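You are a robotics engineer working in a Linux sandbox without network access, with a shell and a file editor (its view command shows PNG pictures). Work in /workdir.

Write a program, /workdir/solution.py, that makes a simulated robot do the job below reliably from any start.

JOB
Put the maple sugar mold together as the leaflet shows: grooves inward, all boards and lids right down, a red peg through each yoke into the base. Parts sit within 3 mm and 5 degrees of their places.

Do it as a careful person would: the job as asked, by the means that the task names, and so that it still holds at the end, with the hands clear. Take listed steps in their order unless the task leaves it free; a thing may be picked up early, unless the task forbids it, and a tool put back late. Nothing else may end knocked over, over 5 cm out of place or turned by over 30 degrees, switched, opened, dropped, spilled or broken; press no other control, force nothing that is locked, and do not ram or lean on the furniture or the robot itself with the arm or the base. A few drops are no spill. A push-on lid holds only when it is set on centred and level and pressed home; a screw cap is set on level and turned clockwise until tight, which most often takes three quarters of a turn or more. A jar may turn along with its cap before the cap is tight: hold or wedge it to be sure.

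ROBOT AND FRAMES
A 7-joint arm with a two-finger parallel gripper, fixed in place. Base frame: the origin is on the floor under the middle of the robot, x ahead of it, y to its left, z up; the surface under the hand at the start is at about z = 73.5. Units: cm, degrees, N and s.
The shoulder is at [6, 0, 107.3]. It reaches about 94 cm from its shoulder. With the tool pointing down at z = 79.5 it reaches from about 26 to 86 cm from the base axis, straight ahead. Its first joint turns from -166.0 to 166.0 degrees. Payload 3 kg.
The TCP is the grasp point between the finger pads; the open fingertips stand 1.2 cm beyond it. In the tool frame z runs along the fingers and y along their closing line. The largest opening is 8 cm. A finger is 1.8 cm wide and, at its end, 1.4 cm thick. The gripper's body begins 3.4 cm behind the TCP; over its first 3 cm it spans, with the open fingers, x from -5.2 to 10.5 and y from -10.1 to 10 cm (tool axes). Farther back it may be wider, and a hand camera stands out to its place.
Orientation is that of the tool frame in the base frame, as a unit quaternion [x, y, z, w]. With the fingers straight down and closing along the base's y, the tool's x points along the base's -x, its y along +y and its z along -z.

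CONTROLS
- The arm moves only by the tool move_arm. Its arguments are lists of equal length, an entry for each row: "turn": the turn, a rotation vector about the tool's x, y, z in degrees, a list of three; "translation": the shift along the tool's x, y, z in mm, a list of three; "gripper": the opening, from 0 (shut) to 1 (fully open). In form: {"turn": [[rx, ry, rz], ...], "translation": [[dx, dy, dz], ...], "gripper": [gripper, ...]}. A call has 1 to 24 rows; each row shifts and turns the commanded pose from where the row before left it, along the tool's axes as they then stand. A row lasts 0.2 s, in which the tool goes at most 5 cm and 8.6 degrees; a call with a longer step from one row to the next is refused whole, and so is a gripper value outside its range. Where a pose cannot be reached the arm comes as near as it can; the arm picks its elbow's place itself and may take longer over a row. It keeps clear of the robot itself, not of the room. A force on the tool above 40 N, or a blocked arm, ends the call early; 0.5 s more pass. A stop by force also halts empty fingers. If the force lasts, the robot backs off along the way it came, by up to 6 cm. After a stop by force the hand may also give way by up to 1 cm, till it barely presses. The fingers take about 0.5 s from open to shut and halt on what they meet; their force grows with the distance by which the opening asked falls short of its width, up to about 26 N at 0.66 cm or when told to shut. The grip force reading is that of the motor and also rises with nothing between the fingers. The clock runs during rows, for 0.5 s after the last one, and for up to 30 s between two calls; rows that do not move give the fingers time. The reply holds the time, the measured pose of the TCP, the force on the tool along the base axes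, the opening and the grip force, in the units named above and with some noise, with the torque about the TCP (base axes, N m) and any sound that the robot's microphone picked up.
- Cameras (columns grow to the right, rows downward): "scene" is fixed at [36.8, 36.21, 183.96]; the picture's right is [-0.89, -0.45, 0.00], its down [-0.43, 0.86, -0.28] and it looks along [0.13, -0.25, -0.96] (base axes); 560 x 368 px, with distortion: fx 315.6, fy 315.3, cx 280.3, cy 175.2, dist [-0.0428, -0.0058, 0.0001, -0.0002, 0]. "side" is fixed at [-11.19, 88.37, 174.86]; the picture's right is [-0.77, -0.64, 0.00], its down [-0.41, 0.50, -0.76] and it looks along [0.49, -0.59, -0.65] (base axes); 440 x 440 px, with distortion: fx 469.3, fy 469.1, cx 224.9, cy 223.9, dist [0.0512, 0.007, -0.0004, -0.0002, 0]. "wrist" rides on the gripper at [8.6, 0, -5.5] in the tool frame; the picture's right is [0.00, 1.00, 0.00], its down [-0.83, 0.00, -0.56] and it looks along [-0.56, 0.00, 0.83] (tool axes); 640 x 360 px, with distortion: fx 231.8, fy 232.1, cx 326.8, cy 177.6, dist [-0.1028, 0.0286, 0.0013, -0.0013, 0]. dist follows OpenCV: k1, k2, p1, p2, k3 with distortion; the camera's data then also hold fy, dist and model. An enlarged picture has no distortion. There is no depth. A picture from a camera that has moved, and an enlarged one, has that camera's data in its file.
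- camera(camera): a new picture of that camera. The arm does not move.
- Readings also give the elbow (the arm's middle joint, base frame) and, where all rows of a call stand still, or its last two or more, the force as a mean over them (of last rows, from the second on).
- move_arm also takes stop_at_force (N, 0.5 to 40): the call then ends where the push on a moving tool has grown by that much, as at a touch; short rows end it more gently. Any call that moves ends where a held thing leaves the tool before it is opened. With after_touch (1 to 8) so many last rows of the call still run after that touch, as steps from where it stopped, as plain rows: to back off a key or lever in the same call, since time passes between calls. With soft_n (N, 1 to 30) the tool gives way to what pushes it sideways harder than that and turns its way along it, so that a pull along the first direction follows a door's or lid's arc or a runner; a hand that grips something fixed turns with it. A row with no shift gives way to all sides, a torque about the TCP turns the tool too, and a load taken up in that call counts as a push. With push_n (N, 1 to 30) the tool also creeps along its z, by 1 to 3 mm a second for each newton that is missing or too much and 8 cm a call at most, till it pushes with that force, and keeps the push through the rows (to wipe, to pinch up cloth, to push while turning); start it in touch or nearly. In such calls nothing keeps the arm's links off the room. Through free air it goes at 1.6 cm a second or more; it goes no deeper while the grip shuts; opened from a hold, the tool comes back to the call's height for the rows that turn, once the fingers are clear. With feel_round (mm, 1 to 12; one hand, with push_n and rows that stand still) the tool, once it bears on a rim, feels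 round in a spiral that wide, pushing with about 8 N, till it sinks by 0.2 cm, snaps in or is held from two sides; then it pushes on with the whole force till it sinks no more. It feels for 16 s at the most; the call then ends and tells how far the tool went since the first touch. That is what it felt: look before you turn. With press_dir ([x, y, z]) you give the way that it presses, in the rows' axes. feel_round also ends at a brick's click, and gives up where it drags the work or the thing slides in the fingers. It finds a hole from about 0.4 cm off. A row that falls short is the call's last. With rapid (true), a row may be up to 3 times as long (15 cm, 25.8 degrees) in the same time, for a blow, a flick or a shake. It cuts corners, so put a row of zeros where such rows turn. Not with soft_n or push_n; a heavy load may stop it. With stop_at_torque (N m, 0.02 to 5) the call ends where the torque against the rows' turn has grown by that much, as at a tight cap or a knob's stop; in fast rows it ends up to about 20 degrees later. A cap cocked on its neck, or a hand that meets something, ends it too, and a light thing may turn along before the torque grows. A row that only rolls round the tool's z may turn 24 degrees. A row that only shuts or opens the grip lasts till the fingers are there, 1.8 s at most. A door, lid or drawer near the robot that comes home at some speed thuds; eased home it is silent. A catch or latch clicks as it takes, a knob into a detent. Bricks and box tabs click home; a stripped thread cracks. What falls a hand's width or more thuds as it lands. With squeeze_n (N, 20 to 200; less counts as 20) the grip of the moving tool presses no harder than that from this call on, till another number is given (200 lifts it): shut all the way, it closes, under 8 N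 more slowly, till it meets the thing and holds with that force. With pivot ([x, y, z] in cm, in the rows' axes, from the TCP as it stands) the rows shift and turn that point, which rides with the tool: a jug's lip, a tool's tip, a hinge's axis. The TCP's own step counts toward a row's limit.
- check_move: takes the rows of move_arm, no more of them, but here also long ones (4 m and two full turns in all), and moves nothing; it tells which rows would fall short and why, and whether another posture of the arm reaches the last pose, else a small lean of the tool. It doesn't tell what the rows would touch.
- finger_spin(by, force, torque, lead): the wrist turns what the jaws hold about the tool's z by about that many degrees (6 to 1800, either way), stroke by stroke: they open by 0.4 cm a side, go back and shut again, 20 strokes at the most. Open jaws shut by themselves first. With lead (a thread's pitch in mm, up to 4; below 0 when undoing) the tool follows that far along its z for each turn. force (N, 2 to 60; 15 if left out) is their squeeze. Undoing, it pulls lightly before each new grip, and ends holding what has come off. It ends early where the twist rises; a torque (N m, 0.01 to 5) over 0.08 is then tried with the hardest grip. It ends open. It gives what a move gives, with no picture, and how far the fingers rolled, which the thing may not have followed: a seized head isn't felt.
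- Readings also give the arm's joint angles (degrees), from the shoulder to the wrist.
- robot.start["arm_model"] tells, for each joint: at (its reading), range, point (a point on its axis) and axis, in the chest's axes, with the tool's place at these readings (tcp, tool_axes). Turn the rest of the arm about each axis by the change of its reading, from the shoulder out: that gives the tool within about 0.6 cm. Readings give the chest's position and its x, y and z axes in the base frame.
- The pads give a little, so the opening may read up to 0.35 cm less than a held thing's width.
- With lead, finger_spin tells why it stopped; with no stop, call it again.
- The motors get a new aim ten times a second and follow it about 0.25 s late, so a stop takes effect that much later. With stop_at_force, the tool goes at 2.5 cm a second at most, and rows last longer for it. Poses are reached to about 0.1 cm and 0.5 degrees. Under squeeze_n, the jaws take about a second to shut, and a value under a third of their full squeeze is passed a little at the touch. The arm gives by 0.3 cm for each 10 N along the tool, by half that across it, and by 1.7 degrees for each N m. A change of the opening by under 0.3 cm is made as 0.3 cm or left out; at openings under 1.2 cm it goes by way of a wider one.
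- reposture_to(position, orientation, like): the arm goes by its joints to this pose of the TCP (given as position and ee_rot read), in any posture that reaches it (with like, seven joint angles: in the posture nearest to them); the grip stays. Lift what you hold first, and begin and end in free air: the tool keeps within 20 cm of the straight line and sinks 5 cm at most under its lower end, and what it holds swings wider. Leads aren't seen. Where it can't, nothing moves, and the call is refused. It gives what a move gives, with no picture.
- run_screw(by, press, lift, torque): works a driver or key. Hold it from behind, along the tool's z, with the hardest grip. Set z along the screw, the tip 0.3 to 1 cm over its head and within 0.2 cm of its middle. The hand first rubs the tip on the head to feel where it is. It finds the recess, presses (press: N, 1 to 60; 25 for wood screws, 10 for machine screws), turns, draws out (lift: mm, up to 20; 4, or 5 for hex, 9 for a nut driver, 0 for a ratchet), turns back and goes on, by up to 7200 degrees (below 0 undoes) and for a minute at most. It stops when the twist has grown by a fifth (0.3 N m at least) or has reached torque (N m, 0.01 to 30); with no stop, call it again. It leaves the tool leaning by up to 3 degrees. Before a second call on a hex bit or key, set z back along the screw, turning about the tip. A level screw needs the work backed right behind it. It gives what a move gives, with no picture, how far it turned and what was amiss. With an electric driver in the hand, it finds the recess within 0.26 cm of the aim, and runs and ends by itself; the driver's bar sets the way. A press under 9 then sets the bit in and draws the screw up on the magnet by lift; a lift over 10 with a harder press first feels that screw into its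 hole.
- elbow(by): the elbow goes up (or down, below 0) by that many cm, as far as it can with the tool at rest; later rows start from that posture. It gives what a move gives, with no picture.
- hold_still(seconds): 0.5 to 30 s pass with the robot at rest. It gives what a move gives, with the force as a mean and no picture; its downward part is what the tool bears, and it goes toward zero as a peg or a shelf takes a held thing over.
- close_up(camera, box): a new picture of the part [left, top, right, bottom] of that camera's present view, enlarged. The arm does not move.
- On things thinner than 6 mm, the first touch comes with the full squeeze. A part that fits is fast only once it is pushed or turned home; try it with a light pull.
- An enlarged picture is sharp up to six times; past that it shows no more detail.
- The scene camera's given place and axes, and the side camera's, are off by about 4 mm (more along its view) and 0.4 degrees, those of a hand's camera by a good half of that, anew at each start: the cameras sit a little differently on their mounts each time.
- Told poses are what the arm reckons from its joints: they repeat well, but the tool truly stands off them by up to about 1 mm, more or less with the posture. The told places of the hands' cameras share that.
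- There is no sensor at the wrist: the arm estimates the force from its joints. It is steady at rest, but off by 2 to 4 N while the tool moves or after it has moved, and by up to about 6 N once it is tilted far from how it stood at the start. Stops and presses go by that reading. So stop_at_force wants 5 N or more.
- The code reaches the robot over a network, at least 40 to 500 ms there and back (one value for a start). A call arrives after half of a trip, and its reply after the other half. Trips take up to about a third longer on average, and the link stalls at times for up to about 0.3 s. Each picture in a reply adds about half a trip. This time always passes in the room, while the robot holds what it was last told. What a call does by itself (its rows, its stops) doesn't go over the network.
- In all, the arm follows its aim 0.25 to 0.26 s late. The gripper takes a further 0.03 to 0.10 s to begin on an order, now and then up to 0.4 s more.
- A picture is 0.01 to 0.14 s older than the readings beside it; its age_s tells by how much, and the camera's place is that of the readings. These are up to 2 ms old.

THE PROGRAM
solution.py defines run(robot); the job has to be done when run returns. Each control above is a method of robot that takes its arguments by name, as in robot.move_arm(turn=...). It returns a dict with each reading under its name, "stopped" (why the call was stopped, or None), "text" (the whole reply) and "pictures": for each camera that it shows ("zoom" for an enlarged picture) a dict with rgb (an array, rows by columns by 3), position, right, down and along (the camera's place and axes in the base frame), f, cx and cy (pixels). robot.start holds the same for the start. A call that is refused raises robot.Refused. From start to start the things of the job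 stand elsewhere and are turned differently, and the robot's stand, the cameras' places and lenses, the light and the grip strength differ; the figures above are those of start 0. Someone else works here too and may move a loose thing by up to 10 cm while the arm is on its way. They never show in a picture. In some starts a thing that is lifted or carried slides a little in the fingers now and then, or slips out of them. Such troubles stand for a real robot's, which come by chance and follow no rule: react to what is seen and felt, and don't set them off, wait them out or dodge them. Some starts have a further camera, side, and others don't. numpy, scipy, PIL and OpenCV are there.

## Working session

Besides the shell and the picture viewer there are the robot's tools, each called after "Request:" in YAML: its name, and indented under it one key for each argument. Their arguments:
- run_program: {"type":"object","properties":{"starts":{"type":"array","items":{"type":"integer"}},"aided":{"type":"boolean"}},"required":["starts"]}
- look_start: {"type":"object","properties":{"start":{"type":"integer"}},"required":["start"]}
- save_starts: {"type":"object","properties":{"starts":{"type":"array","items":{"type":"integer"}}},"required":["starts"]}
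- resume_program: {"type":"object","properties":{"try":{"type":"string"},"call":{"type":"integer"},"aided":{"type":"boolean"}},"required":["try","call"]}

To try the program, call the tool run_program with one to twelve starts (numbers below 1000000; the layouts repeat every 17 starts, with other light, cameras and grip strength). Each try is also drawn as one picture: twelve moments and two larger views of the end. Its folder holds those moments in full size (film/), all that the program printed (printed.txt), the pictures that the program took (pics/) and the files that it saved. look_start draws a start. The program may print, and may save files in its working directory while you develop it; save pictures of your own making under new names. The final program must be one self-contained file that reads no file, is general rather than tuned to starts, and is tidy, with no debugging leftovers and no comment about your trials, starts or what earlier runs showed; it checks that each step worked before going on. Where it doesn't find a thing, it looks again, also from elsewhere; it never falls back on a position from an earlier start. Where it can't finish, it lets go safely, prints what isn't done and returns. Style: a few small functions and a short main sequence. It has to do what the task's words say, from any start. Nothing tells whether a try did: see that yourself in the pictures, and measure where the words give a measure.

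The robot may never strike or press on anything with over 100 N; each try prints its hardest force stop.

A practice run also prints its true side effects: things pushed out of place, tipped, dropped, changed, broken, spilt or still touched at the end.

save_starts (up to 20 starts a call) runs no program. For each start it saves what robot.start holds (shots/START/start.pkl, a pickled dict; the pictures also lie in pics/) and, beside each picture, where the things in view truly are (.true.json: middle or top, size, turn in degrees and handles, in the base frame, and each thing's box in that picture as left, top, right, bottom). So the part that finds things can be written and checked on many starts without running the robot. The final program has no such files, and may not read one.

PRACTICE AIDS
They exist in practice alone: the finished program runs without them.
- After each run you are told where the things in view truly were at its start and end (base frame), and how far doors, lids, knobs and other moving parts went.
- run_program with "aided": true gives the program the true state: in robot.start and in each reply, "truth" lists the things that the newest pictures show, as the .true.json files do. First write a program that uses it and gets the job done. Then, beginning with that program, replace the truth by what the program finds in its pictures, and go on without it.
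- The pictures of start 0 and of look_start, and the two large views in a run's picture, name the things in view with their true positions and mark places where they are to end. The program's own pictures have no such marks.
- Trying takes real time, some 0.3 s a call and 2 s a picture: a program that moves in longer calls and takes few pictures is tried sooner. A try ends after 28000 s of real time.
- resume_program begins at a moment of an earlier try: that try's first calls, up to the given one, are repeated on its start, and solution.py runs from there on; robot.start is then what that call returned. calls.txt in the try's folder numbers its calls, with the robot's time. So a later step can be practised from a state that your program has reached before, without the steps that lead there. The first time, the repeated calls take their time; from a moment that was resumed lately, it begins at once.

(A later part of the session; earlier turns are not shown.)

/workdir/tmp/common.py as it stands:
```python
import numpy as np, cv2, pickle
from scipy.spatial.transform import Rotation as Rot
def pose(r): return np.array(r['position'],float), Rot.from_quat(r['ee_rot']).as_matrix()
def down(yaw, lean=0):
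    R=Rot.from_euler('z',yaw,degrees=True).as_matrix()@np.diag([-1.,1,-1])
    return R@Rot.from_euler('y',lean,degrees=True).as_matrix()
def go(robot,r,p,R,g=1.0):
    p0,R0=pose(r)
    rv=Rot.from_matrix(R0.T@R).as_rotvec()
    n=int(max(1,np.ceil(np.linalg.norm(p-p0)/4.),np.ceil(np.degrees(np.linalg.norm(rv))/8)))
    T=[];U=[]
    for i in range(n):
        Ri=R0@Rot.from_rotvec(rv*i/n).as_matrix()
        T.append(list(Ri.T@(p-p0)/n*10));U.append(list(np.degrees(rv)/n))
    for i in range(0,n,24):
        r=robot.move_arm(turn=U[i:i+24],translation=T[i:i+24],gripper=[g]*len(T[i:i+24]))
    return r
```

Request:
run_program:
  starts: [0]
  aided: true

```text
start 0: the program ran to its end; ended at 7 s after 9 calls; force stops 0; side effects: none; picture: runs/002_start0/film.png
truly, at the start (base frame, cm): sugar mold base middle [63.4, 6.3, 74.7], turned 119.0 degrees; grooved side board middle [73.2, 41.0, 76.9], turned -97.0 degrees; grooved side board middle [67.9, 41.7, 76.9], turned 83.0 degrees; cross board middle [54.4, 46.2, 76.5], turned -101.0 degrees; cross board middle [53.5, 42.1, 76.5], turned -101.0 degrees; cross board middle [52.7, 38.0, 76.5], turned -101.0 degrees; cross board middle [51.9, 33.9, 76.5], turned -101.0 degrees; cross board middle [51.1, 29.7, 76.5], turned -101.0 degrees; dark yoke middle [48.7, -14.7, 75.1], turned -63.0 degrees; red peg middle [50.5, -33.3, 78.4], turned -119.0 degrees; dark yoke middle [56.1, -24.2, 75.1], turned -49.0 degrees; red peg middle [54.9, -35.7, 78.4], turned -119.0 degrees; press lid middle [67.5, -16.7, 75.3], turned -88.0 degrees; press lid middle [67.4, -28.1, 75.3], turned -91.0 degrees; press lid middle [81.8, -16.8, 75.3], turned -75.0 degrees; press lid middle [79.4, -28.9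, 75.3], turned -57.0 degrees
truly, at the end (base frame, cm): sugar mold base middle [63.4, 6.3, 74.7], turned 119.0 degrees; grooved side board middle [73.2, 41.0, 76.9], turned -97.0 degrees; grooved side board middle [67.9, 41.7, 76.9], turned 83.0 degrees; cross board middle [54.4, 46.2, 76.5], turned -101.0 degrees; cross board middle [53.5, 42.1, 76.5], turned -101.0 degrees; cross board middle [52.7, 38.0, 76.5], turned -101.0 degrees; cross board middle [51.9, 33.9, 76.5], turned -101.0 degrees; cross board middle [51.1, 29.7, 76.5], turned -101.0 degrees; dark yoke middle [48.7, -14.7, 75.1], turned -63.0 degrees; red peg middle [50.5, -33.3, 78.4], turned -119.0 degrees; dark yoke middle [56.1, -24.2, 75.1], turned -49.0 degrees; red peg middle [54.9, -35.7, 78.4], turned -119.0 degrees; press lid middle [67.5, -16.7, 75.3], turned -88.0 degrees; press lid middle [67.4, -28.1, 75.3], turned -91.0 degrees; press lid middle [81.8, -16.8, 75.3], turned -75.0 degrees; press lid middle [79.4, -28.9, 75.3], turned -57.0 degrees
e': [31.2, 11.6, 2.4], 'yaw': 119.0, 'tilt': 0, 'foot_top_z': [73.5, 75.9]}, {'name': 'grooved side board', 'centre': [73.2, 41.0, 76.9], 'size': [28.0, 1.3, 5.6], 'yaw': -97.0, 'tilt': 0, 'foot_top_z': [74.1, 79.7]}, {'name': 'grooved side board', 'centre': [67.9, 41.7, 76.9], 'size': [28.0, 1.3, 5.6], 'yaw': 83.0, 'tilt': 0, 'foot_top_z': [74.1, 79.7]}, {'name': 'cross board', 'centre': [54.4, 46.2, 76.5], 'size': [0.8, 5.6, 4.8], 'yaw': -101.0, 'tilt': 0, 'foot_top_z': [74.1, 78.9]}, {'name': 'cross board', 'centre': [53.5, 42.1, 76.5], 'size': [0.8, 5.6, 4.8], 'yaw': -101.0, 'tilt': 0, 'foot_top_z': [74.1, 78.9]}, {'name': 'cross board', 'centre': [52.7, 38.0, 76.5], 'size': [0.8, 5.6, 4.8], 'yaw': -101.0, 'tilt': 0, 'foot_top_z': [74.1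, 78.9]}, {'name': 'cross board', 'centre': [51.9, 33.9, 76.5], 'size': [0.8, 5.6, 4.8], 'yaw': -101.0, 'tilt': 0, 'foot_top_z': [74.1, 78.9]}, {'name': 'cross board', 'centre': [51.1, 29.7, 76.5], 'size': [0.8, 5.6, 4.8], 'yaw': -101.0, 'tilt': 0, 'foot_top_z': [74.1, 78.9]}, {'name': 'dark yoke', 'centre': [48.7, -14.7, 75.1], 'size': [1.6, 10.0, 3.2], 'yaw': -63.0, 'tilt': 0, 'foot_top_z': [73.5, 76.7]}, {'name': 'red peg', 'centre': [50.5, -33.3, 78.4], 'size': [1.8, 1.8, 8.6], 'yaw': -119.0, 'tilt': 0, 'foot_top_z': [74.1, 82.7]}, {'name': 'dark yoke', 'centre': [56.1, -24.2, 75.1], 'size': [1.6, 10.0, 3.2], 'yaw': -49.0, 'tilt': 0, 'foot_top_z': [73.5, 76.7]}, {'name': 'red peg', 'centre': [54.9, -35.7, 78.4], 'size': [1.8, 1.8, 8.6], 'yaw': -119.0, 'tilt': 0, 'foot_top_z': [74.1, 82.7]}, {'name': 'press lid', 'centre': [67.5, -16.7, 75.3], 'size': [5.0, 6.2, 3.6], 'yaw': -88.0, 'tilt': 0, 'foot_top_z': [73.5, 77.1]}, {'name': 'press lid', 'centre': [67.4, -28.1, 75.3], 'size': [5.0, 6.2, 3.6], 'yaw': -91.0, 'tilt': 0, 'foot_top_z': [73.5, 77.1]}, {'name': 'press lid', 'centre': [81.8, -16.8, 75.3], 'size': [5.0, 6.2, 3.6], 'yaw': -75.0, 'tilt': 0, 'foot_top_z': [73.5, 77.1]}, {'name': 'press lid', 'centre': [79.4, -28.9, 75.3], 'size': [5.0, 6.2, 3.6], 'yaw': -57.0, 'tilt': 0, 'foot_top_z': [73.5, 77.1]}], 'pictures': {}}
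clock: 7.1
position: [69.99, 8.08, 112.03]
ee_rot: [-0.003, 0.996, -0.002, 0.088]
wrist_force: [0.8, 2.0, -0.5]
mean force: [0.91, 2.09, -0.44]
wrist_torque: [-0.19, 0.03, -0.04]
grip_width: 8.0
finger_force: 0.0
joint angles: [-12.1, 10.3, 21.2, 101.4, -6.3, 59.1, 10.8]
elbow: [19.61, 0.09, 137.0]
chest position: [0.01, 0.0, 107.3]
chest axes: [[1.0, 0.0, 0.0], [0.0, 1.0, 0.0], [0.0, 0.0, 1.0]]
```

```bash
cd /workdir; ls -R runs/002_start0; cat runs/002_start0/calls.txt; cut -c1-900 runs/002_start0/printed.txt | grep -v "^chest"; python3 -c "
import cv2,glob
for f in sorted(glob.glob('runs/002_start0/pics/*.png')): print(f,cv2.imread(f).shape)"
```

```text
runs/002_start0:
calls.txt
film
film.png
pics
printed.txt
solution.py

runs/002_start0/film:
00_0s.png
01_0s.png
02_0s.png
03_5s.png
04_5s.png
05_5s.png
06_5s.png
07_5s.png
08_5s.png
09_7s.png
10_7s.png
11_7s.png

runs/002_start0/pics:
000_scene.json
000_scene.png
000_side.json
000_side.png
000_wrist.json
000_wrist.png
002_wrist.json
002_wrist.png
005_wrist.json
005_wrist.png
006_zoom.json
006_zoom.png
007_zoom.json
007_zoom.png
008_zoom.json
008_zoom.png
1 3.9 s move_arm
2 4.0 s camera
3 5.4 s move_arm
4 5.5 s camera
5 5.6 s close_up
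6 5.8 s close_up
7 5.9 s close_up
8 6.0 s check_move
9 7.1 s hold_still
[{'name': 'sugar mold base', 'centre': [63.4, 6.3, 74.7], 'size': [31.2, 11.6, 2.4], 'yaw': 119.0, 'tilt': 0, 'foot_top_z': [73.5, 75.9]}, {'name': 'grooved side board', 'centre': [73.2, 41.0, 76.9], 'size': [28.0, 1.3, 5.6], 'yaw': -97.0, 'tilt': 0, 'foot_top_z': [74.1, 79.7]}, {'name': 'grooved side board', 'centre': [67.9, 41.7, 76.9], 'size': [28.0, 1.3, 5.6], 'yaw': 83.0, 'tilt': 0, 'foot_top_z': [74.1, 79.7]}, {'name': 'cross board', 'centre': [54.4, 46.2, 76.5], 'size': [0.8, 5.6, 4.8], 'yaw': -101.0, 'tilt': 0, 'foot_top_z': [74.1, 78.9]}, {'name': 'cross board', 'centre': [53.5, 42.1, 76.5], 'size': [0.8, 5.6, 4.8], 'yaw': -101.0, 'tilt': 0, 'foot_top_z': [74.1, 78.9]}, {'name': 'cross board', 'centre': [52.7, 38.0, 76.5], 'size': [0.8, 5.6, 4.8], 'yaw': -101.0, 'tilt': 0, 'foot_top_z': [74.1, 78.9]}, {'name': 'cross board', 'centre': [51.9, 33.9, 76.5], 'size': [0.8, 5.6, 4.8],
clock: 3.9
position: [65.91, 7.94, 99.99]
ee_rot: [0.002, 0.996, 0.002, 0.085]
wrist_force: [0.8, 1.3, -1.2]
wrist_torque: [-0.1, 0.22, -0.01]
grip_width: 8.0
finger_force: 0.1
joint angles: [-13.1, 10.4, 21.3, 119.9, -7.5, 40.9, 13.1]
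elbow: [19.61, -0.11, 136.99]
joints allow a turn about the tool's z of: [110.0, -250.0]
{'stopped': None, 'clock': 3.9, 'position': [65.91, 7.94, 99.99], 'ee_rot': [0.002, 0.996, 0.002, 0.085], 'wrist_force': [0.8, 1.3, -1.2], 'wrist_torque': [-0.1, 0.22, -0.01], 'grip_width': 8.0, 'finger_force': 0.1, 'joint angles': [-13.1, 10.4, 21.3, 119.9, -7.5, 40.9, 13.1], 'elbow': [19.61, -0.11, 136.99], "joints allow a turn about the tool's z of": [110.0, -250.0], 'chest position': [0.01, 0.0, 107.3], 'chest axes': [[1.0, 0.0, 0.0], [0.0, 1.0, 0.0], [0.0, 0.0, 1.0]]} []
taken
taken
1.71 times; it has an f, cx and cy of its own
{'position': array([ 60.58,   8.03, 115.97]), 'right': array([-0.0065,  1.    , -0.0047]), 'down': array([0.7153, 0.0079, 0.6987]), 'along': array([ 0.6988,  0.0011, -0.7153]), 'f': 396.7, 'cx': 332.1, 'cy': 138.2, 'age_s': 0.027, 'rgb': (358, 640, 3)}
3.15 times; it has an f, cx and cy of its own
{'position': array([-11.19,  88.37, 174.86]), 'right': array([-0.7668, -0.6419,  0.    ]), 'down': array([-0.4145,  0.4952, -0.7635]), 'along': array([ 0.4901, -0.5855, -0.6458]), 'f': 1476.7, 'cx': 547.9, 'cy': 294.7, 'age_s': 0.094, 'rgb': (440, 440, 3)}
2.40 times; it has an f, cx and cy of its own
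{'stopped': None, 'text': 'would fall short: row 1 (row 1: the arm is stretched; short by 14.9 cm and 0.0 degrees; no clear posture reaches the last pose from here)', 'would fall short': 'row 1 (row 1: the arm is stretched; short by 14.9 cm and 0.0 degrees; no clear posture reaches the last pose from here)', 'truth': [{'name': 'sugar mold base', 'centre': [63.4, 6.3, 74.7], 'size': [31.2, 11.6, 2.4], 'yaw': 119.0, 'tilt': 0, 'foot_top_z': [73.5, 75.9]}, {'name': 'grooved side board', 'centre': [73.2, 41.0, 76.9], 'size': [28.0, 1.3, 5.6], 'yaw': -97.0, 'tilt': 0, 'foot_top_z': [74.1, 79.7]}, {'name': 'grooved side board', 'centre': [67.9, 41.7, 76.9], 'size': [28.0, 1.3, 5.6], 'yaw': 83.0, 'tilt': 0, 'foot_top_z': [74.1, 79.7]}, {'name': 'cross board', 'centre': [54.4, 46.2, 76.5], 'size': [0.8, 5.6, 4.8], 'yaw': -101.0, 'tilt': 0, 'foot_top_z': [74.1, 78.9]}, {'name': 'cross board', 'ce
clock: 7.1
position: [69.99, 8.08, 112.03]
ee_rot: [-0.003, 0.996, -0.002, 0.088]
wrist_force: [0.8, 2.0, -0.5]
mean force: [0.91, 2.09, -0.44]
wrist_torque: [-0.19, 0.03, -0.04]
grip_width: 8.0
finger_force: 0.0
joint angles: [-12.1, 10.3, 21.2, 101.4, -6.3, 59.1, 10.8]
elbow: [19.61, 0.09, 137.0]
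runs/002_start0/pics/000_scene.png (368, 560, 3)
runs/002_start0/pics/000_side.png (440, 440, 3)
runs/002_start0/pics/000_wrist.png (360, 640, 3)
runs/002_start0/pics/002_wrist.png (360, 640, 3)
runs/002_start0/pics/005_wrist.png (360, 640, 3)
runs/002_start0/pics/006_zoom.png (358, 640, 3)
runs/002_start0/pics/007_zoom.png (440, 440, 3)
runs/002_start0/pics/008_zoom.png (369, 560, 3)
```

View /workdir/runs/002_start0/pics/006_zoom.png

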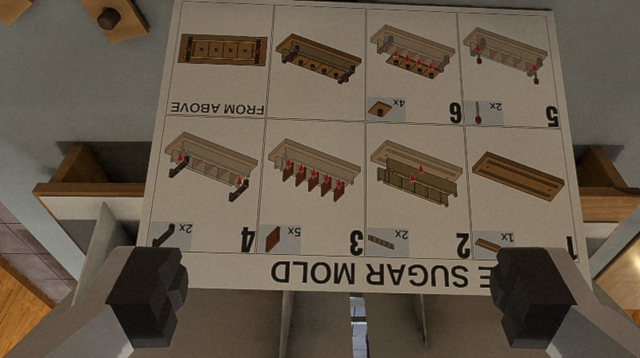

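View /workdir/runs/002_start0/pics/002_wrist.png

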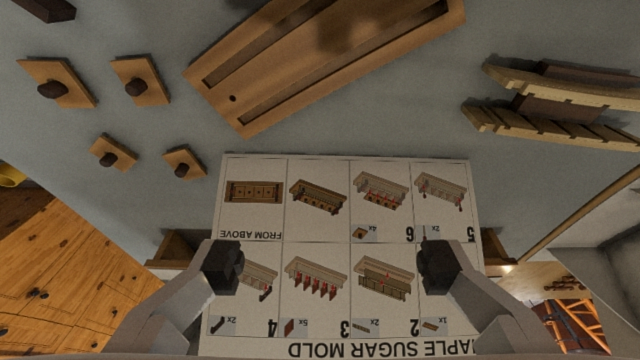

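View /workdir/runs/002_start0/film.png

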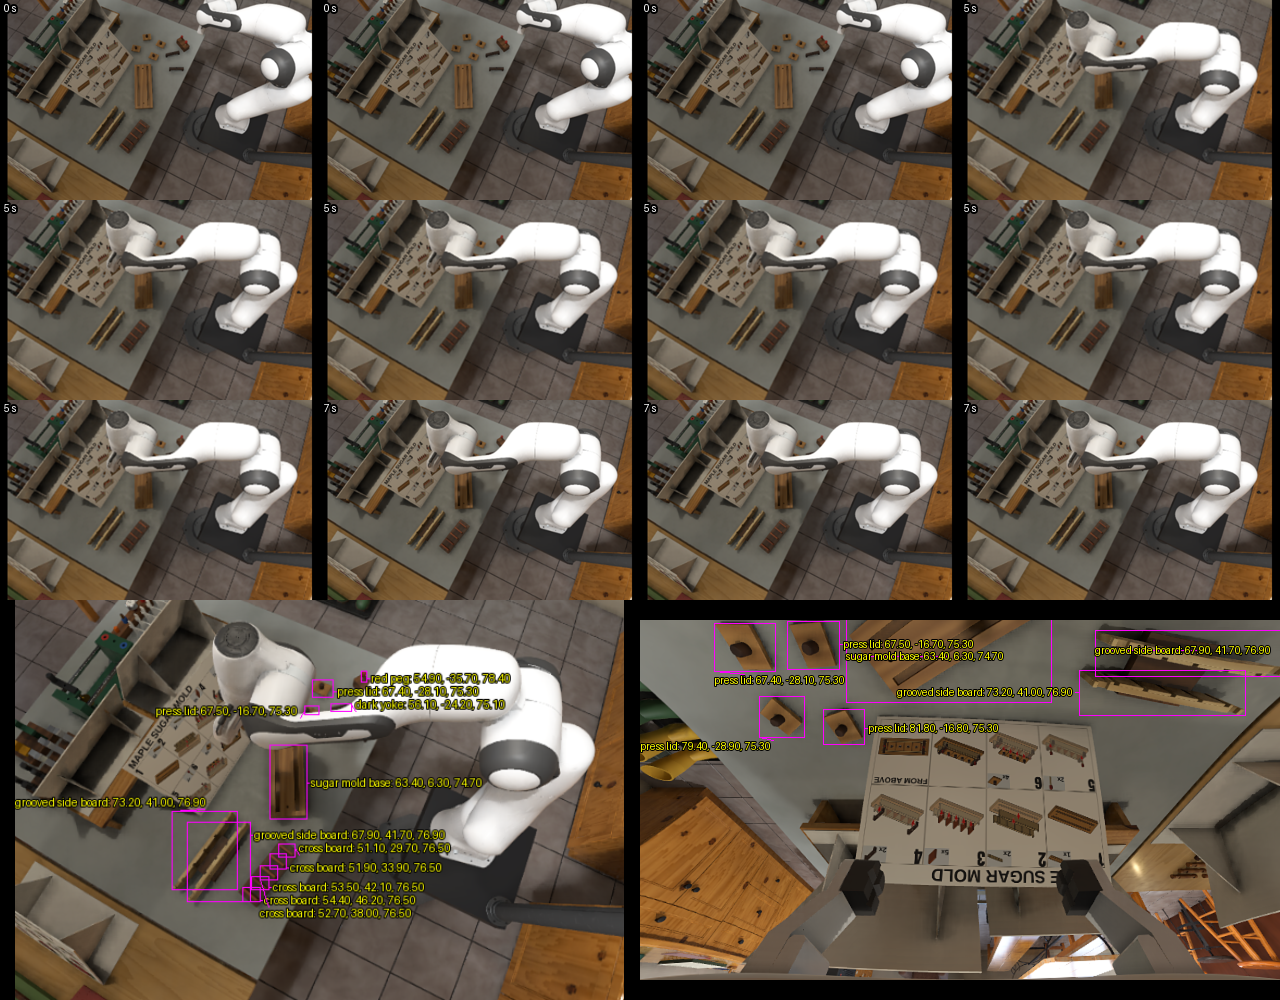

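```bash
cd /workdir; cat >> tmp/common.py <<'EOF'
CAM_P=np.array([8.6,0,-5.5]); 
def proj(pic,X):
    X=np.atleast_2d(X)-pic['position']
    x=X@pic['right']/(X@pic['along']); y=X@pic['down']/(X@pic['along'])
    if 'dist' in pic:
        k1,k2,p1,p2,k3=pic['dist']; r2=x*x+y*y; g=1+k1*r2+k2*r2*r2+k3*r2**3
        x,y=x*g+2*p1*x*y+p2*(r2+2*x*x), y*g+p1*(r2+2*y*y)+2*p2*x*y
    return np.c_[x*pic['f']+pic['cx'],y*pic.get('fy',pic['f'])+pic['cy']]
def zoom_at(robot,pic,X,w,h=None):
    u,v=proj(pic,np.array(X,float))[0]; h=h or w*9/16
    u=np.clip(u,w/2,640-w/2); v=np.clip(v,h/2,360-h/2)
    return robot.close_up(camera='wrist',box=[int(u-w/2),int(v-h/2),int(u+w/2),int(v+h/2)])
EOF
cat tmp/common.py > solution.py; cat >> solution.py <<'EOF'
def view(robot,r,X,yaw,dist,lean=0,tag=''):
    R=down(yaw,lean)
    a=R@np.array([-0.25,0,0.97])
    p=np.array(X)-a*dist-R@CAM_P
    r=go(robot,r,p,R); r=robot.hold_still(seconds=0.5)
    pic=robot.camera(camera='wrist')['pictures']['wrist']
    print(tag,r['position'],r['joint angles'])
    return r,pic
def run(robot):
    r=robot.start
    r=go(robot,r,np.array([70,8,112.]),down(0,-10))
    for j in range(2):
        for i in range(2):
            robot.close_up(camera='wrist',box=[255+80*i,100+70*j,340+80*i,175+70*j])
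    # base
    for yaw in (29,-61,-151):
        r,pic=view(robot,r,[63.4,6.3,75.9],yaw,24,tag='base')
        zoom_at(robot,pic,[63.4,6.3,75.9],340 if yaw!=-61 else 400)
    r,pic=view(robot,r,[63.4,6.3,75.9],0,24,tag='base')
    for yaw in (-7,40,83):
        r,pic=view(robot,r,[70.5,41.3,79],yaw,22,tag='side')
        zoom_at(robot,pic,[70.5,41.3,79],360)
    for yaw in (79,30,-11):
        r,pic=view(robot,r,[52.7,38,78],yaw,20,tag='cross')
        zoom_at(robot,pic,[52.7,38,78],320)
    for yaw in (27,-20,-63):
        r,pic=view(robot,r,[48.7,-14.7,76],yaw,22,tag='yoke')
        zoom_at(robot,pic,[48.7,-14.7,75.5],160)
    for yaw in (-119,-29):
        r,pic=view(robot,r,[52.7,-34.5,80],yaw,22,tag='peg')
        zoom_at(robot,pic,[52.7,-34.5,79],220)
    for yaw in (-45,2):
        r,pic=view(robot,r,[67.5,-16.7,75],yaw,20,tag='lid')
        zoom_at(robot,pic,[67.5,-16.7,75],160)
EOF
```

```text
(no output)
```

Request:
run_program:
  starts: [0]

```text
start 0: the program ran to its end; ended at 65 s after 72 calls; force stops 0; side effects: none; picture: runs/003_start0/film.png
truly, at the start (base frame, cm): sugar mold base middle [63.4, 6.3, 74.7], turned 119.0 degrees; grooved side board middle [73.2, 41.0, 76.9], turned -97.0 degrees; grooved side board middle [67.9, 41.7, 76.9], turned 83.0 degrees; cross board middle [54.4, 46.2, 76.5], turned -101.0 degrees; cross board middle [53.5, 42.1, 76.5], turned -101.0 degrees; cross board middle [52.7, 38.0, 76.5], turned -101.0 degrees; cross board middle [51.9, 33.9, 76.5], turned -101.0 degrees; cross board middle [51.1, 29.7, 76.5], turned -101.0 degrees; dark yoke middle [48.7, -14.7, 75.1], turned -63.0 degrees; red peg middle [50.5, -33.3, 78.4], turned -119.0 degrees; dark yoke middle [56.1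, -24.2, 75.1], turned -49.0 degrees; red peg middle [54.9, -35.7, 78.4], turned -119.0 degrees; press lid middle [67.5, -16.7, 75.3], turned -88.0 degrees; press lid middle [67.4, -28.1, 75.3], turned -91.0 degrees; press lid middle [81.8, -16.8, 75.3], turned -75.0 degrees; press lid middle [79.4, -28.9, 75.3], turned -57.0 degrees
truly, at the end (base frame, cm): sugar mold base middle [63.4, 6.3, 74.7], turned 119.0 degrees; grooved side board middle [73.2, 41.0, 76.9], turned -97.0 degrees; grooved side board middle [67.9, 41.7, 76.9], turned 83.0 degrees; cross board middle [54.4, 46.2, 76.5], turned -101.0 degrees; cross board middle [53.5, 42.1, 76.5], turned -101.0 degrees; cross board middle [52.7, 38.0, 76.5], turned -101.0 degrees; cross board middle [51.9, 33.9, 76.5], turned -101.0 degrees; cross board middle [51.1, 29.7, 76.5], turned -101.0 degrees; dark yoke middle [48.7, -14.7, 75.1], turned -63.0 degrees; red peg middle [50.5, -33.3, 78.4], turned -119.0 degrees; dark yoke middle [56.1, -24.2, 75.1], turned -49.0 degrees; red peg middle [54.9, -35.7, 78.4], turned -119.0 degrees; press lid middle [67.5, -16.7, 75.3], turned -88.0 degrees; press lid middle [67.4, -28.1, 75.3], turned -91.0 degrees; press lid middle [81.8, -16.8, 75.3], turned -75.0 degrees; press lid middle [79.4, -28.9, 75.3], turned -57.0 degrees
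base [65.79, 7.64, 93.69] [-17.1, 20.1, 25.6, 115.0, -12.0, 46.7, -13.7]
base [64.62, 3.97, 93.7] [-7.0, 16.6, 11.3, 118.0, -4.6, 45.9, 68.1]
base [61.16, 5.03, 93.66] [79.1, 51.5, -82.4, 120.9, 58.3, 65.9, 118.6]
base [65.97, 6.34, 93.63] [59.8, 33.4, -58.9, 112.6, 35.4, 54.4, -16.8]
side [73.61, 40.84, 94.92] [49.7, 63.6, -42.7, 46.7, 38.3, 80.0, 26.5]
side [72.9, 43.3, 94.85] [46.4, 65.3, -35.3, 39.5, 31.9, 81.4, -15.3]
side [70.85, 44.41, 94.89] [50.8, 59.9, -34.5, 49.9, 30.2, 77.2, -58.7]
cross [53.4, 41.49, 91.78] [80.5, 32.1, -43.3, 107.9, 28.1, 50.8, -55.8]
cross [55.85, 39.86, 91.93] [83.1, 37.3, -50.6, 104.9, 35.1, 54.8, -12.8]
cross [56.16, 37.33, 91.97] [87.8, 40.1, -58.1, 107.2, 40.6, 56.8, 22.6]
yoke [51.53, -13.35, 91.77] [62.1, 9.9, -77.4, 141.5, 16.6, 37.4, -55.4]
yoke [51.58, -15.78, 91.8] [62.6, 21.0, -80.3, 138.8, 31.9, 42.0, -21.9]
yoke [50.13, -17.42, 91.86] [65.1, 30.0, -85.2, 139.2, 42.8, 46.7, 11.1]
peg [51.12, -37.21, 95.8] [27.8, 43.4, -76.3, 114.7, 48.6, 63.2, 48.6]
peg [55.37, -36.01, 95.82] [18.3, 33.5, -60.9, 109.9, 34.7, 58.0, -29.5]
lid [70.11, -19.29, 88.9] [25.9, 47.8, -52.0, 96.4, 43.2, 58.3, 3.9]
lid [71.05, -16.58, 88.88] [23.0, 43.3, -44.3, 97.3, 36.3, 54.2, -37.3]
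```

```bash
cd /workdir; ls runs/003_start0/pics/*.png | tr '\n' ' '; cat > tmp/mont.py <<'EOF'
import cv2,sys,numpy as np
def mont(out,files,cols,w=640,h=360,rot=False,gain=1.0):
    s=[]
    for f in files:
        im=cv2.imread(f) if isinstance(f,str) else f
        if rot: im=im[::-1,::-1]
        k=min(w/im.shape[1],h/im.shape[0]); im=cv2.resize(im,None,fx=k,fy=k,interpolation=cv2.INTER_CUBIC)
        c=np.zeros((h,w,3),np.uint8); c[:im.shape[0],:im.shape[1]]=np.clip(im[:h,:w]*gain,0,255)
        if isinstance(f,str): cv2.putText(c,f.split('/')[-1][:-4],(3,14),0,0.5,(0,255,255),1)
        s.append(c)
    while len(s)%cols: s.append(s[0]*0)
    cv2.imwrite(out,np.vstack([np.hstack(s[i:i+cols]) for i in range(0,len(s),cols)]))
EOF
cd tmp; python3 -c "
from mont import *
import glob
z=sorted(glob.glob('../runs/003_start0/pics/*zoom.png'))
mont('a.png',z[:4],2,w=640,h=560,rot=True,gain=1.5)
mont('b.png',z[4:10],2,w=800,h=450,gain=1.4)
mont('c.png',z[10:16],2,w=800,h=450,gain=1.7)
mont('d.png',z[16:],2,w=800,h=450,gain=1.5)
"
```

```text
runs/003_start0/pics/000_scene.png runs/003_start0/pics/000_side.png runs/003_start0/pics/000_wrist.png runs/003_start0/pics/002_zoom.png runs/003_start0/pics/003_zoom.png runs/003_start0/pics/004_zoom.png runs/003_start0/pics/005_zoom.png runs/003_start0/pics/009_wrist.png runs/003_start0/pics/010_zoom.png runs/003_start0/pics/014_wrist.png runs/003_start0/pics/015_zoom.png runs/003_start0/pics/018_wrist.png runs/003_start0/pics/019_zoom.png runs/003_start0/pics/023_wrist.png runs/003_start0/pics/026_wrist.png runs/003_start0/pics/027_zoom.png runs/003_start0/pics/031_wrist.png runs/003_start0/pics/032_zoom.png runs/003_start0/pics/035_wrist.png runs/003_start0/pics/036_zoom.png runs/003_start0/pics/040_wrist.png runs/003_start0/pics/041_zoom.png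 runs/003_start0/pics/044_wrist.png runs/003_start0/pics/045_zoom.png runs/003_start0/pics/049_wrist.png runs/003_start0/pics/050_zoom.png runs/003_start0/pics/054_wrist.png runs/003_start0/pics/055_zoom.png runs/003_start0/pics/058_wrist.png runs/003_start0/pics/059_zoom.png runs/003_start0/pics/063_wrist.png runs/003_start0/pics/064_zoom.png runs/003_start0/pics/067_wrist.png runs/003_start0/pics/068_zoom.png runs/003_start0/pics/072_wrist.png runs/003_start0/pics/073_zoom.png runs/003_start0/pics/076_wrist.png runs/003_start0/pics/077_zoom.png runs/003_start0/pics/081_wrist.png runs/003_start0/pics/082_zoom.png 
```

View /workdir/tmp/a.png

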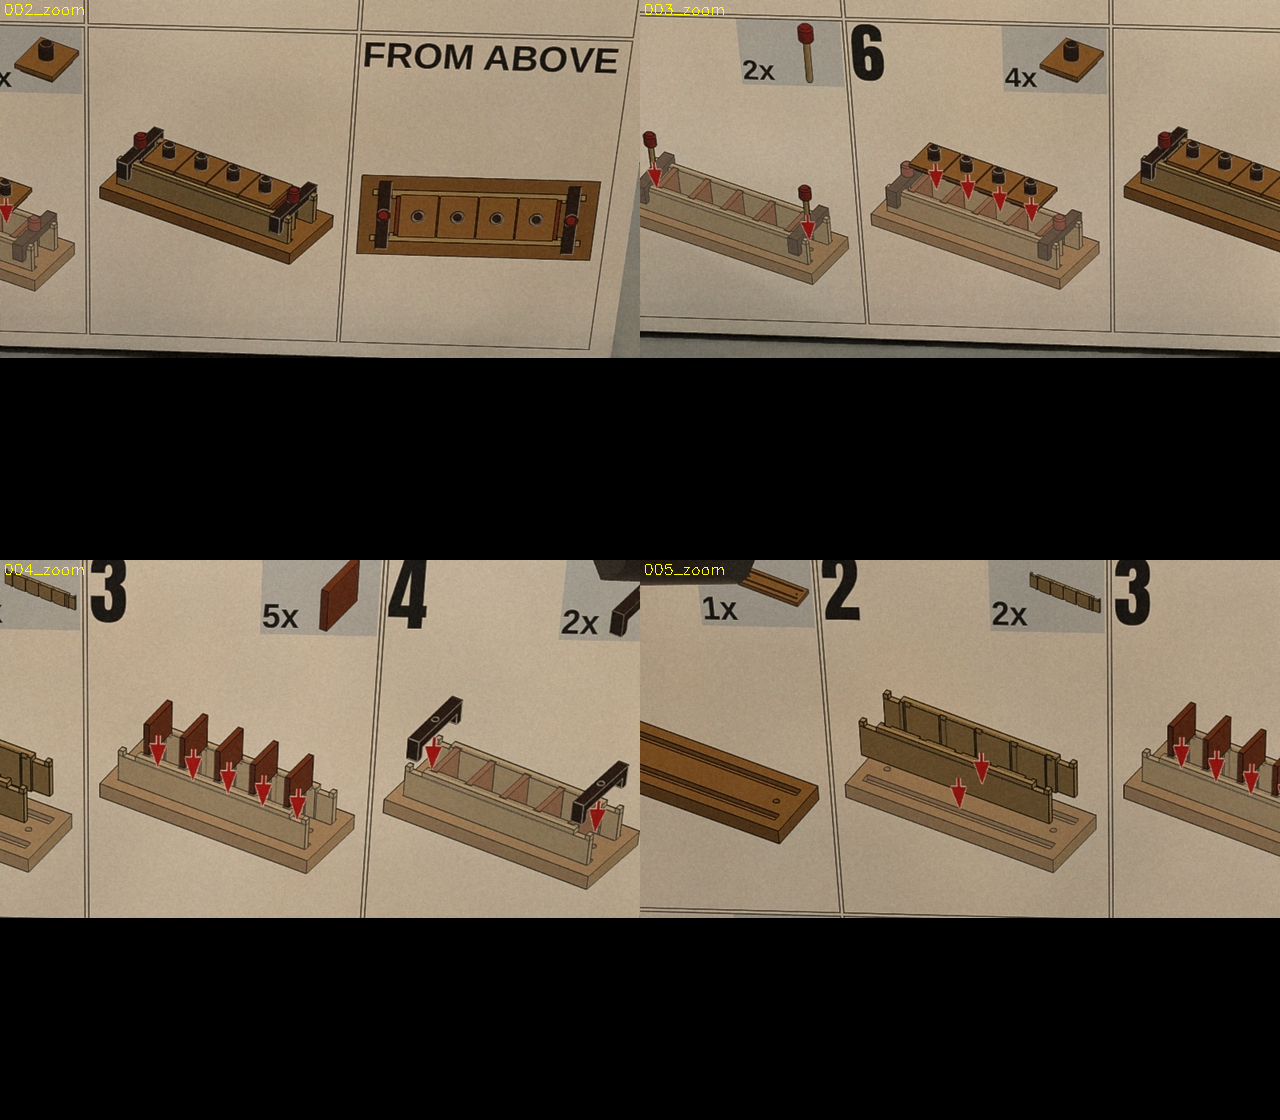

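View /workdir/tmp/b.png

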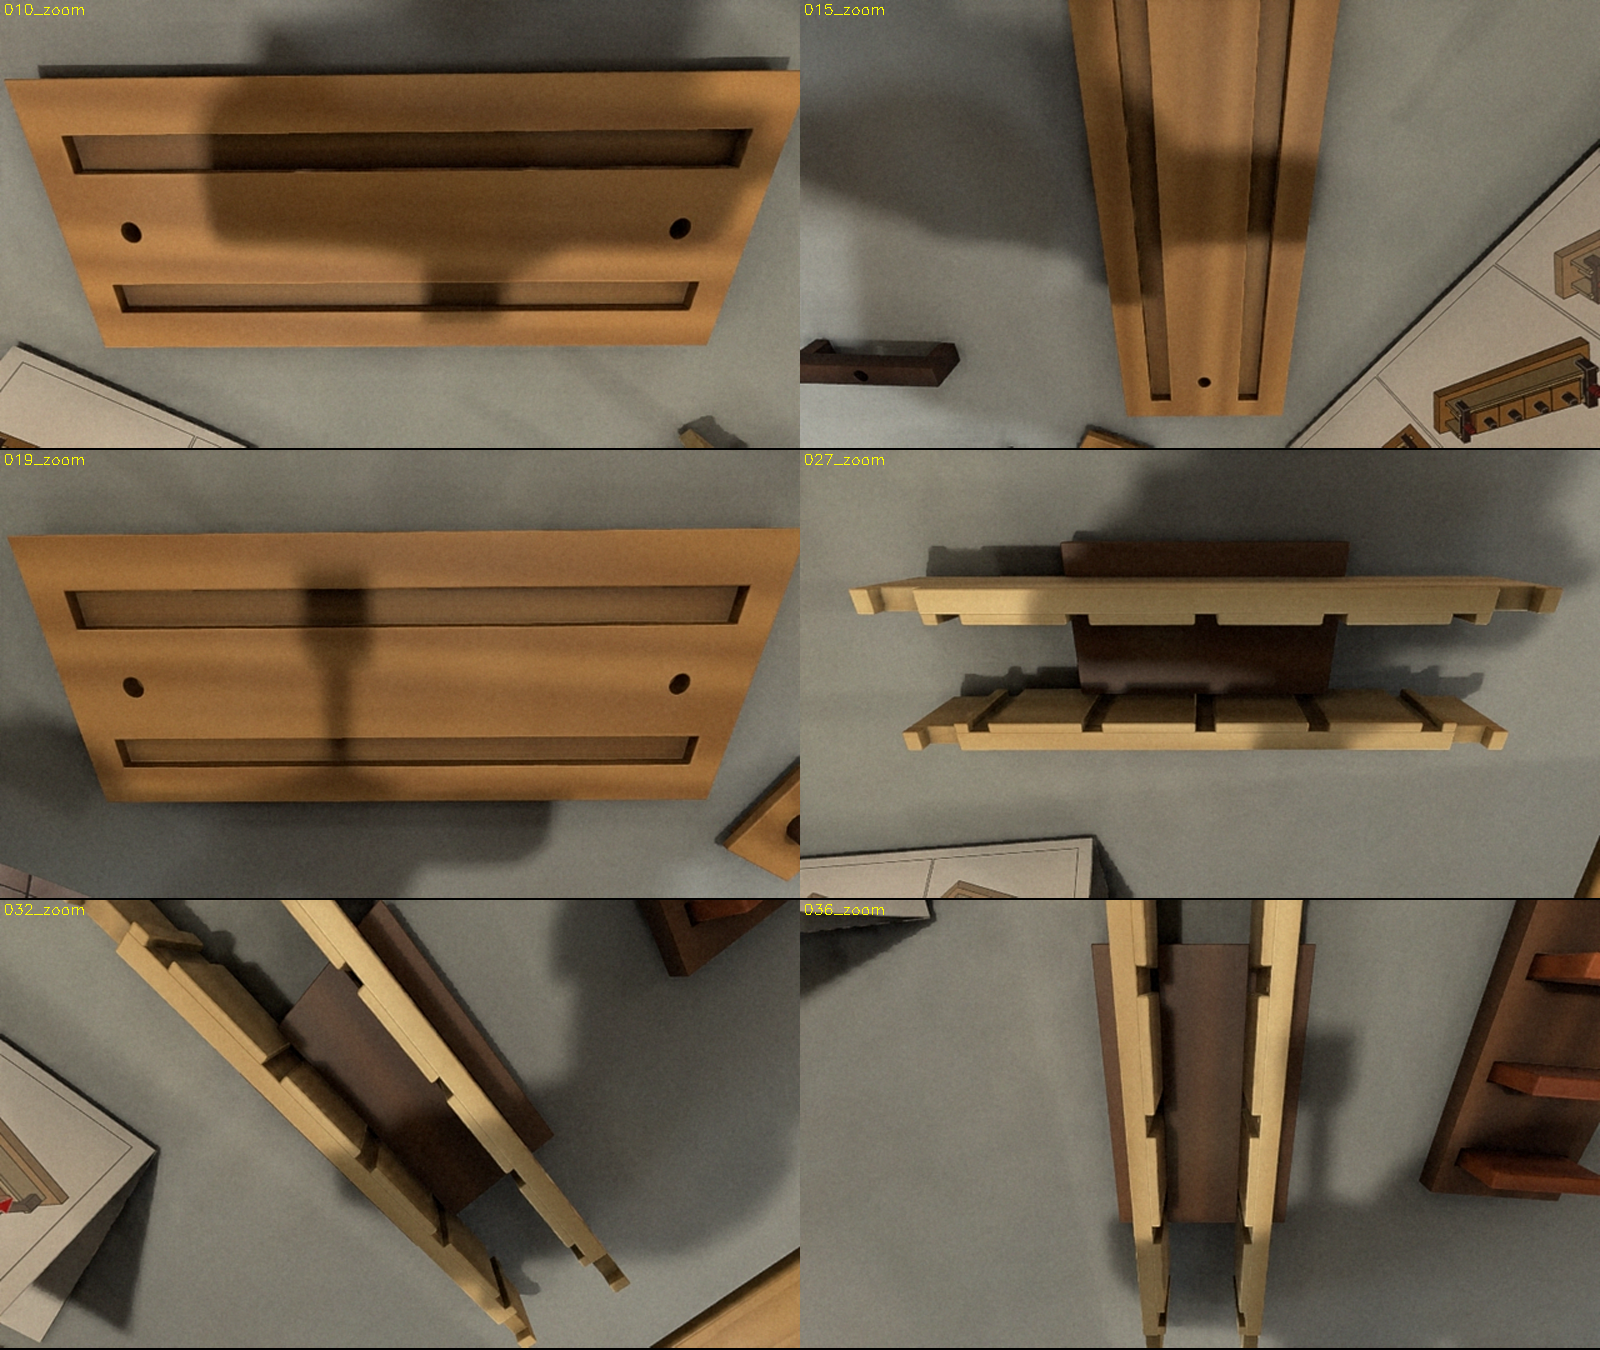

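View /workdir/tmp/c.png

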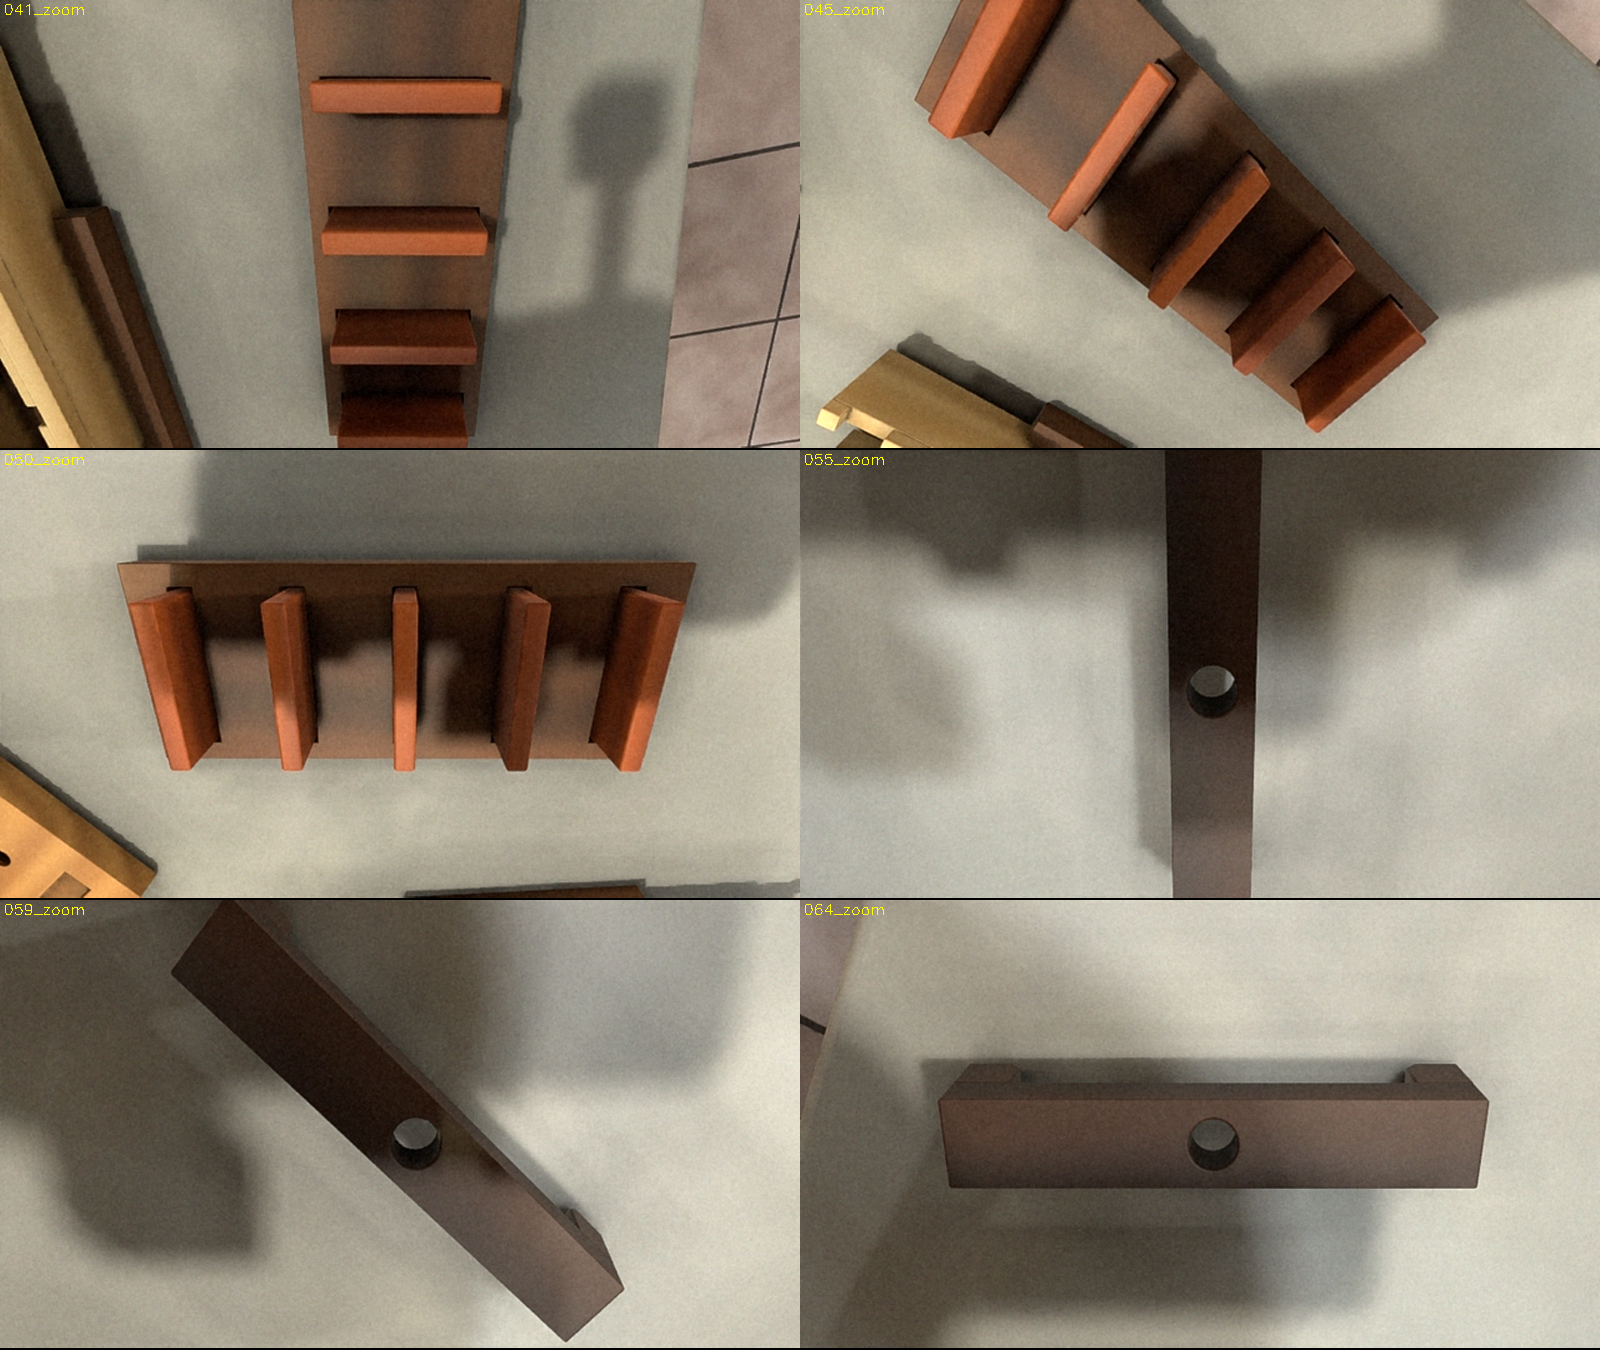

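View /workdir/tmp/d.png

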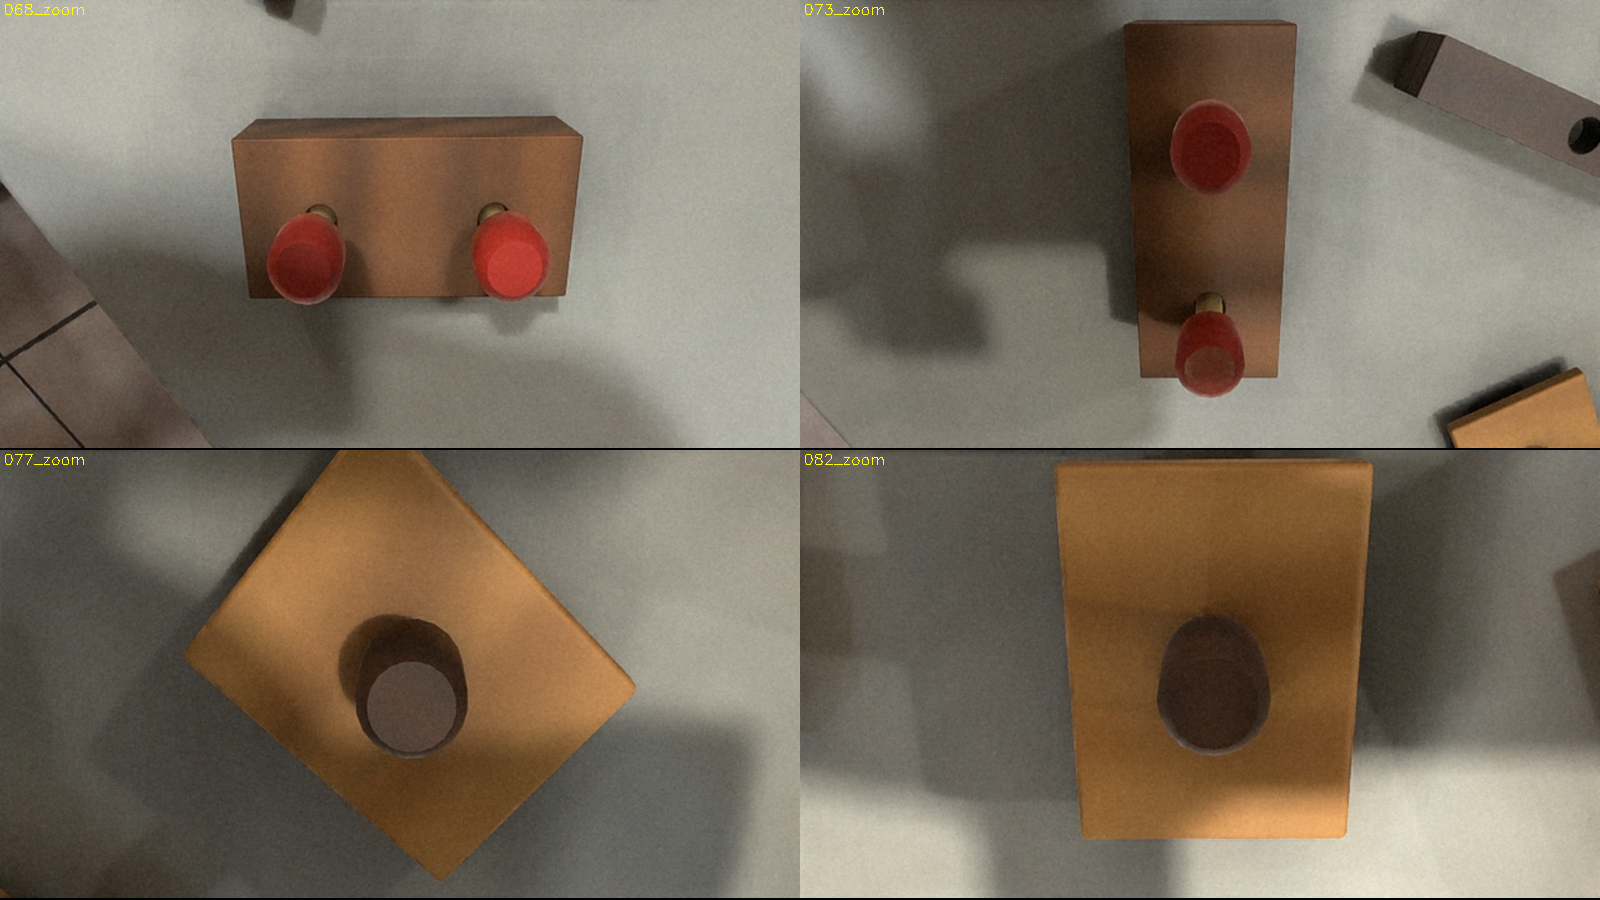

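```bash
cd /workdir; cat > tmp/io_.py <<'EOF'
import json,cv2,numpy as np
def load(f):
    f=f[:-4] if f.endswith('.png') else f
    d=json.load(open(f+'.json'))
    for k in ('position','right','down','along','dist'):
        if k in d: d[k]=np.array(d[k],float)
    d['rgb']=cv2.imread(f+'.png')[...,::-1].copy()
    return d
EOF
cd tmp; cat > rect.py <<'EOF'
from io_ import *; from common import proj; from mont import mont
def rect(pic,c,yaw,L,W,res,gain=1.5):
    a=np.radians(yaw); ex=np.array([np.cos(a),np.sin(a),0]); ey=np.array([-np.sin(a),np.cos(a),0])
    xs=np.arange(-L,L,1/res); ys=np.arange(W,-W,-1/res)
    X=np.array(c)+xs[None,:,None]*ex+ys[:,None,None]*ey
    uv=proj(pic,X.reshape(-1,3)).reshape(len(ys),len(xs),2).astype(np.float32)
    im=np.clip(cv2.remap(pic['rgb'][...,::-1].copy(),uv[...,0],uv[...,1],cv2.INTER_CUBIC)*gain,0,255).astype(np.uint8)
    for x in range(-int(L),int(L)+1):
        for y in range(-int(W),int(W)+1):
            cv2.circle(im,(int((x+L)*res),int((W-y)*res)),1 if x and y else 2,(255,255,0),-1)
    return im
if __name__=='__main__':
    P='../runs/003_start0/pics/'
    a=rect(load(P+'010_zoom'),[63.4,6.3,75.9],119,16,6.5,50)
    b=rect(load(P+'027_zoom'),[70.55,41.35,79.7],83,16,4.5,50)
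    cv2.imwrite('a.png',np.vstack([a,b]))
EOF
python3 rect.py; cat ../runs/003_start0/pics/010_zoom.json
```

```text
{"position": [58.23, 3.45, 99.13], "right": [-0.4864, 0.8737, -0.0066], "down": [0.7162, 0.403, 0.5697], "along": [0.5005, 0.2725, -0.8218], "f": 396.2, "cx": 316.0, "cy": 334.4, "age_s": 0.051}
```

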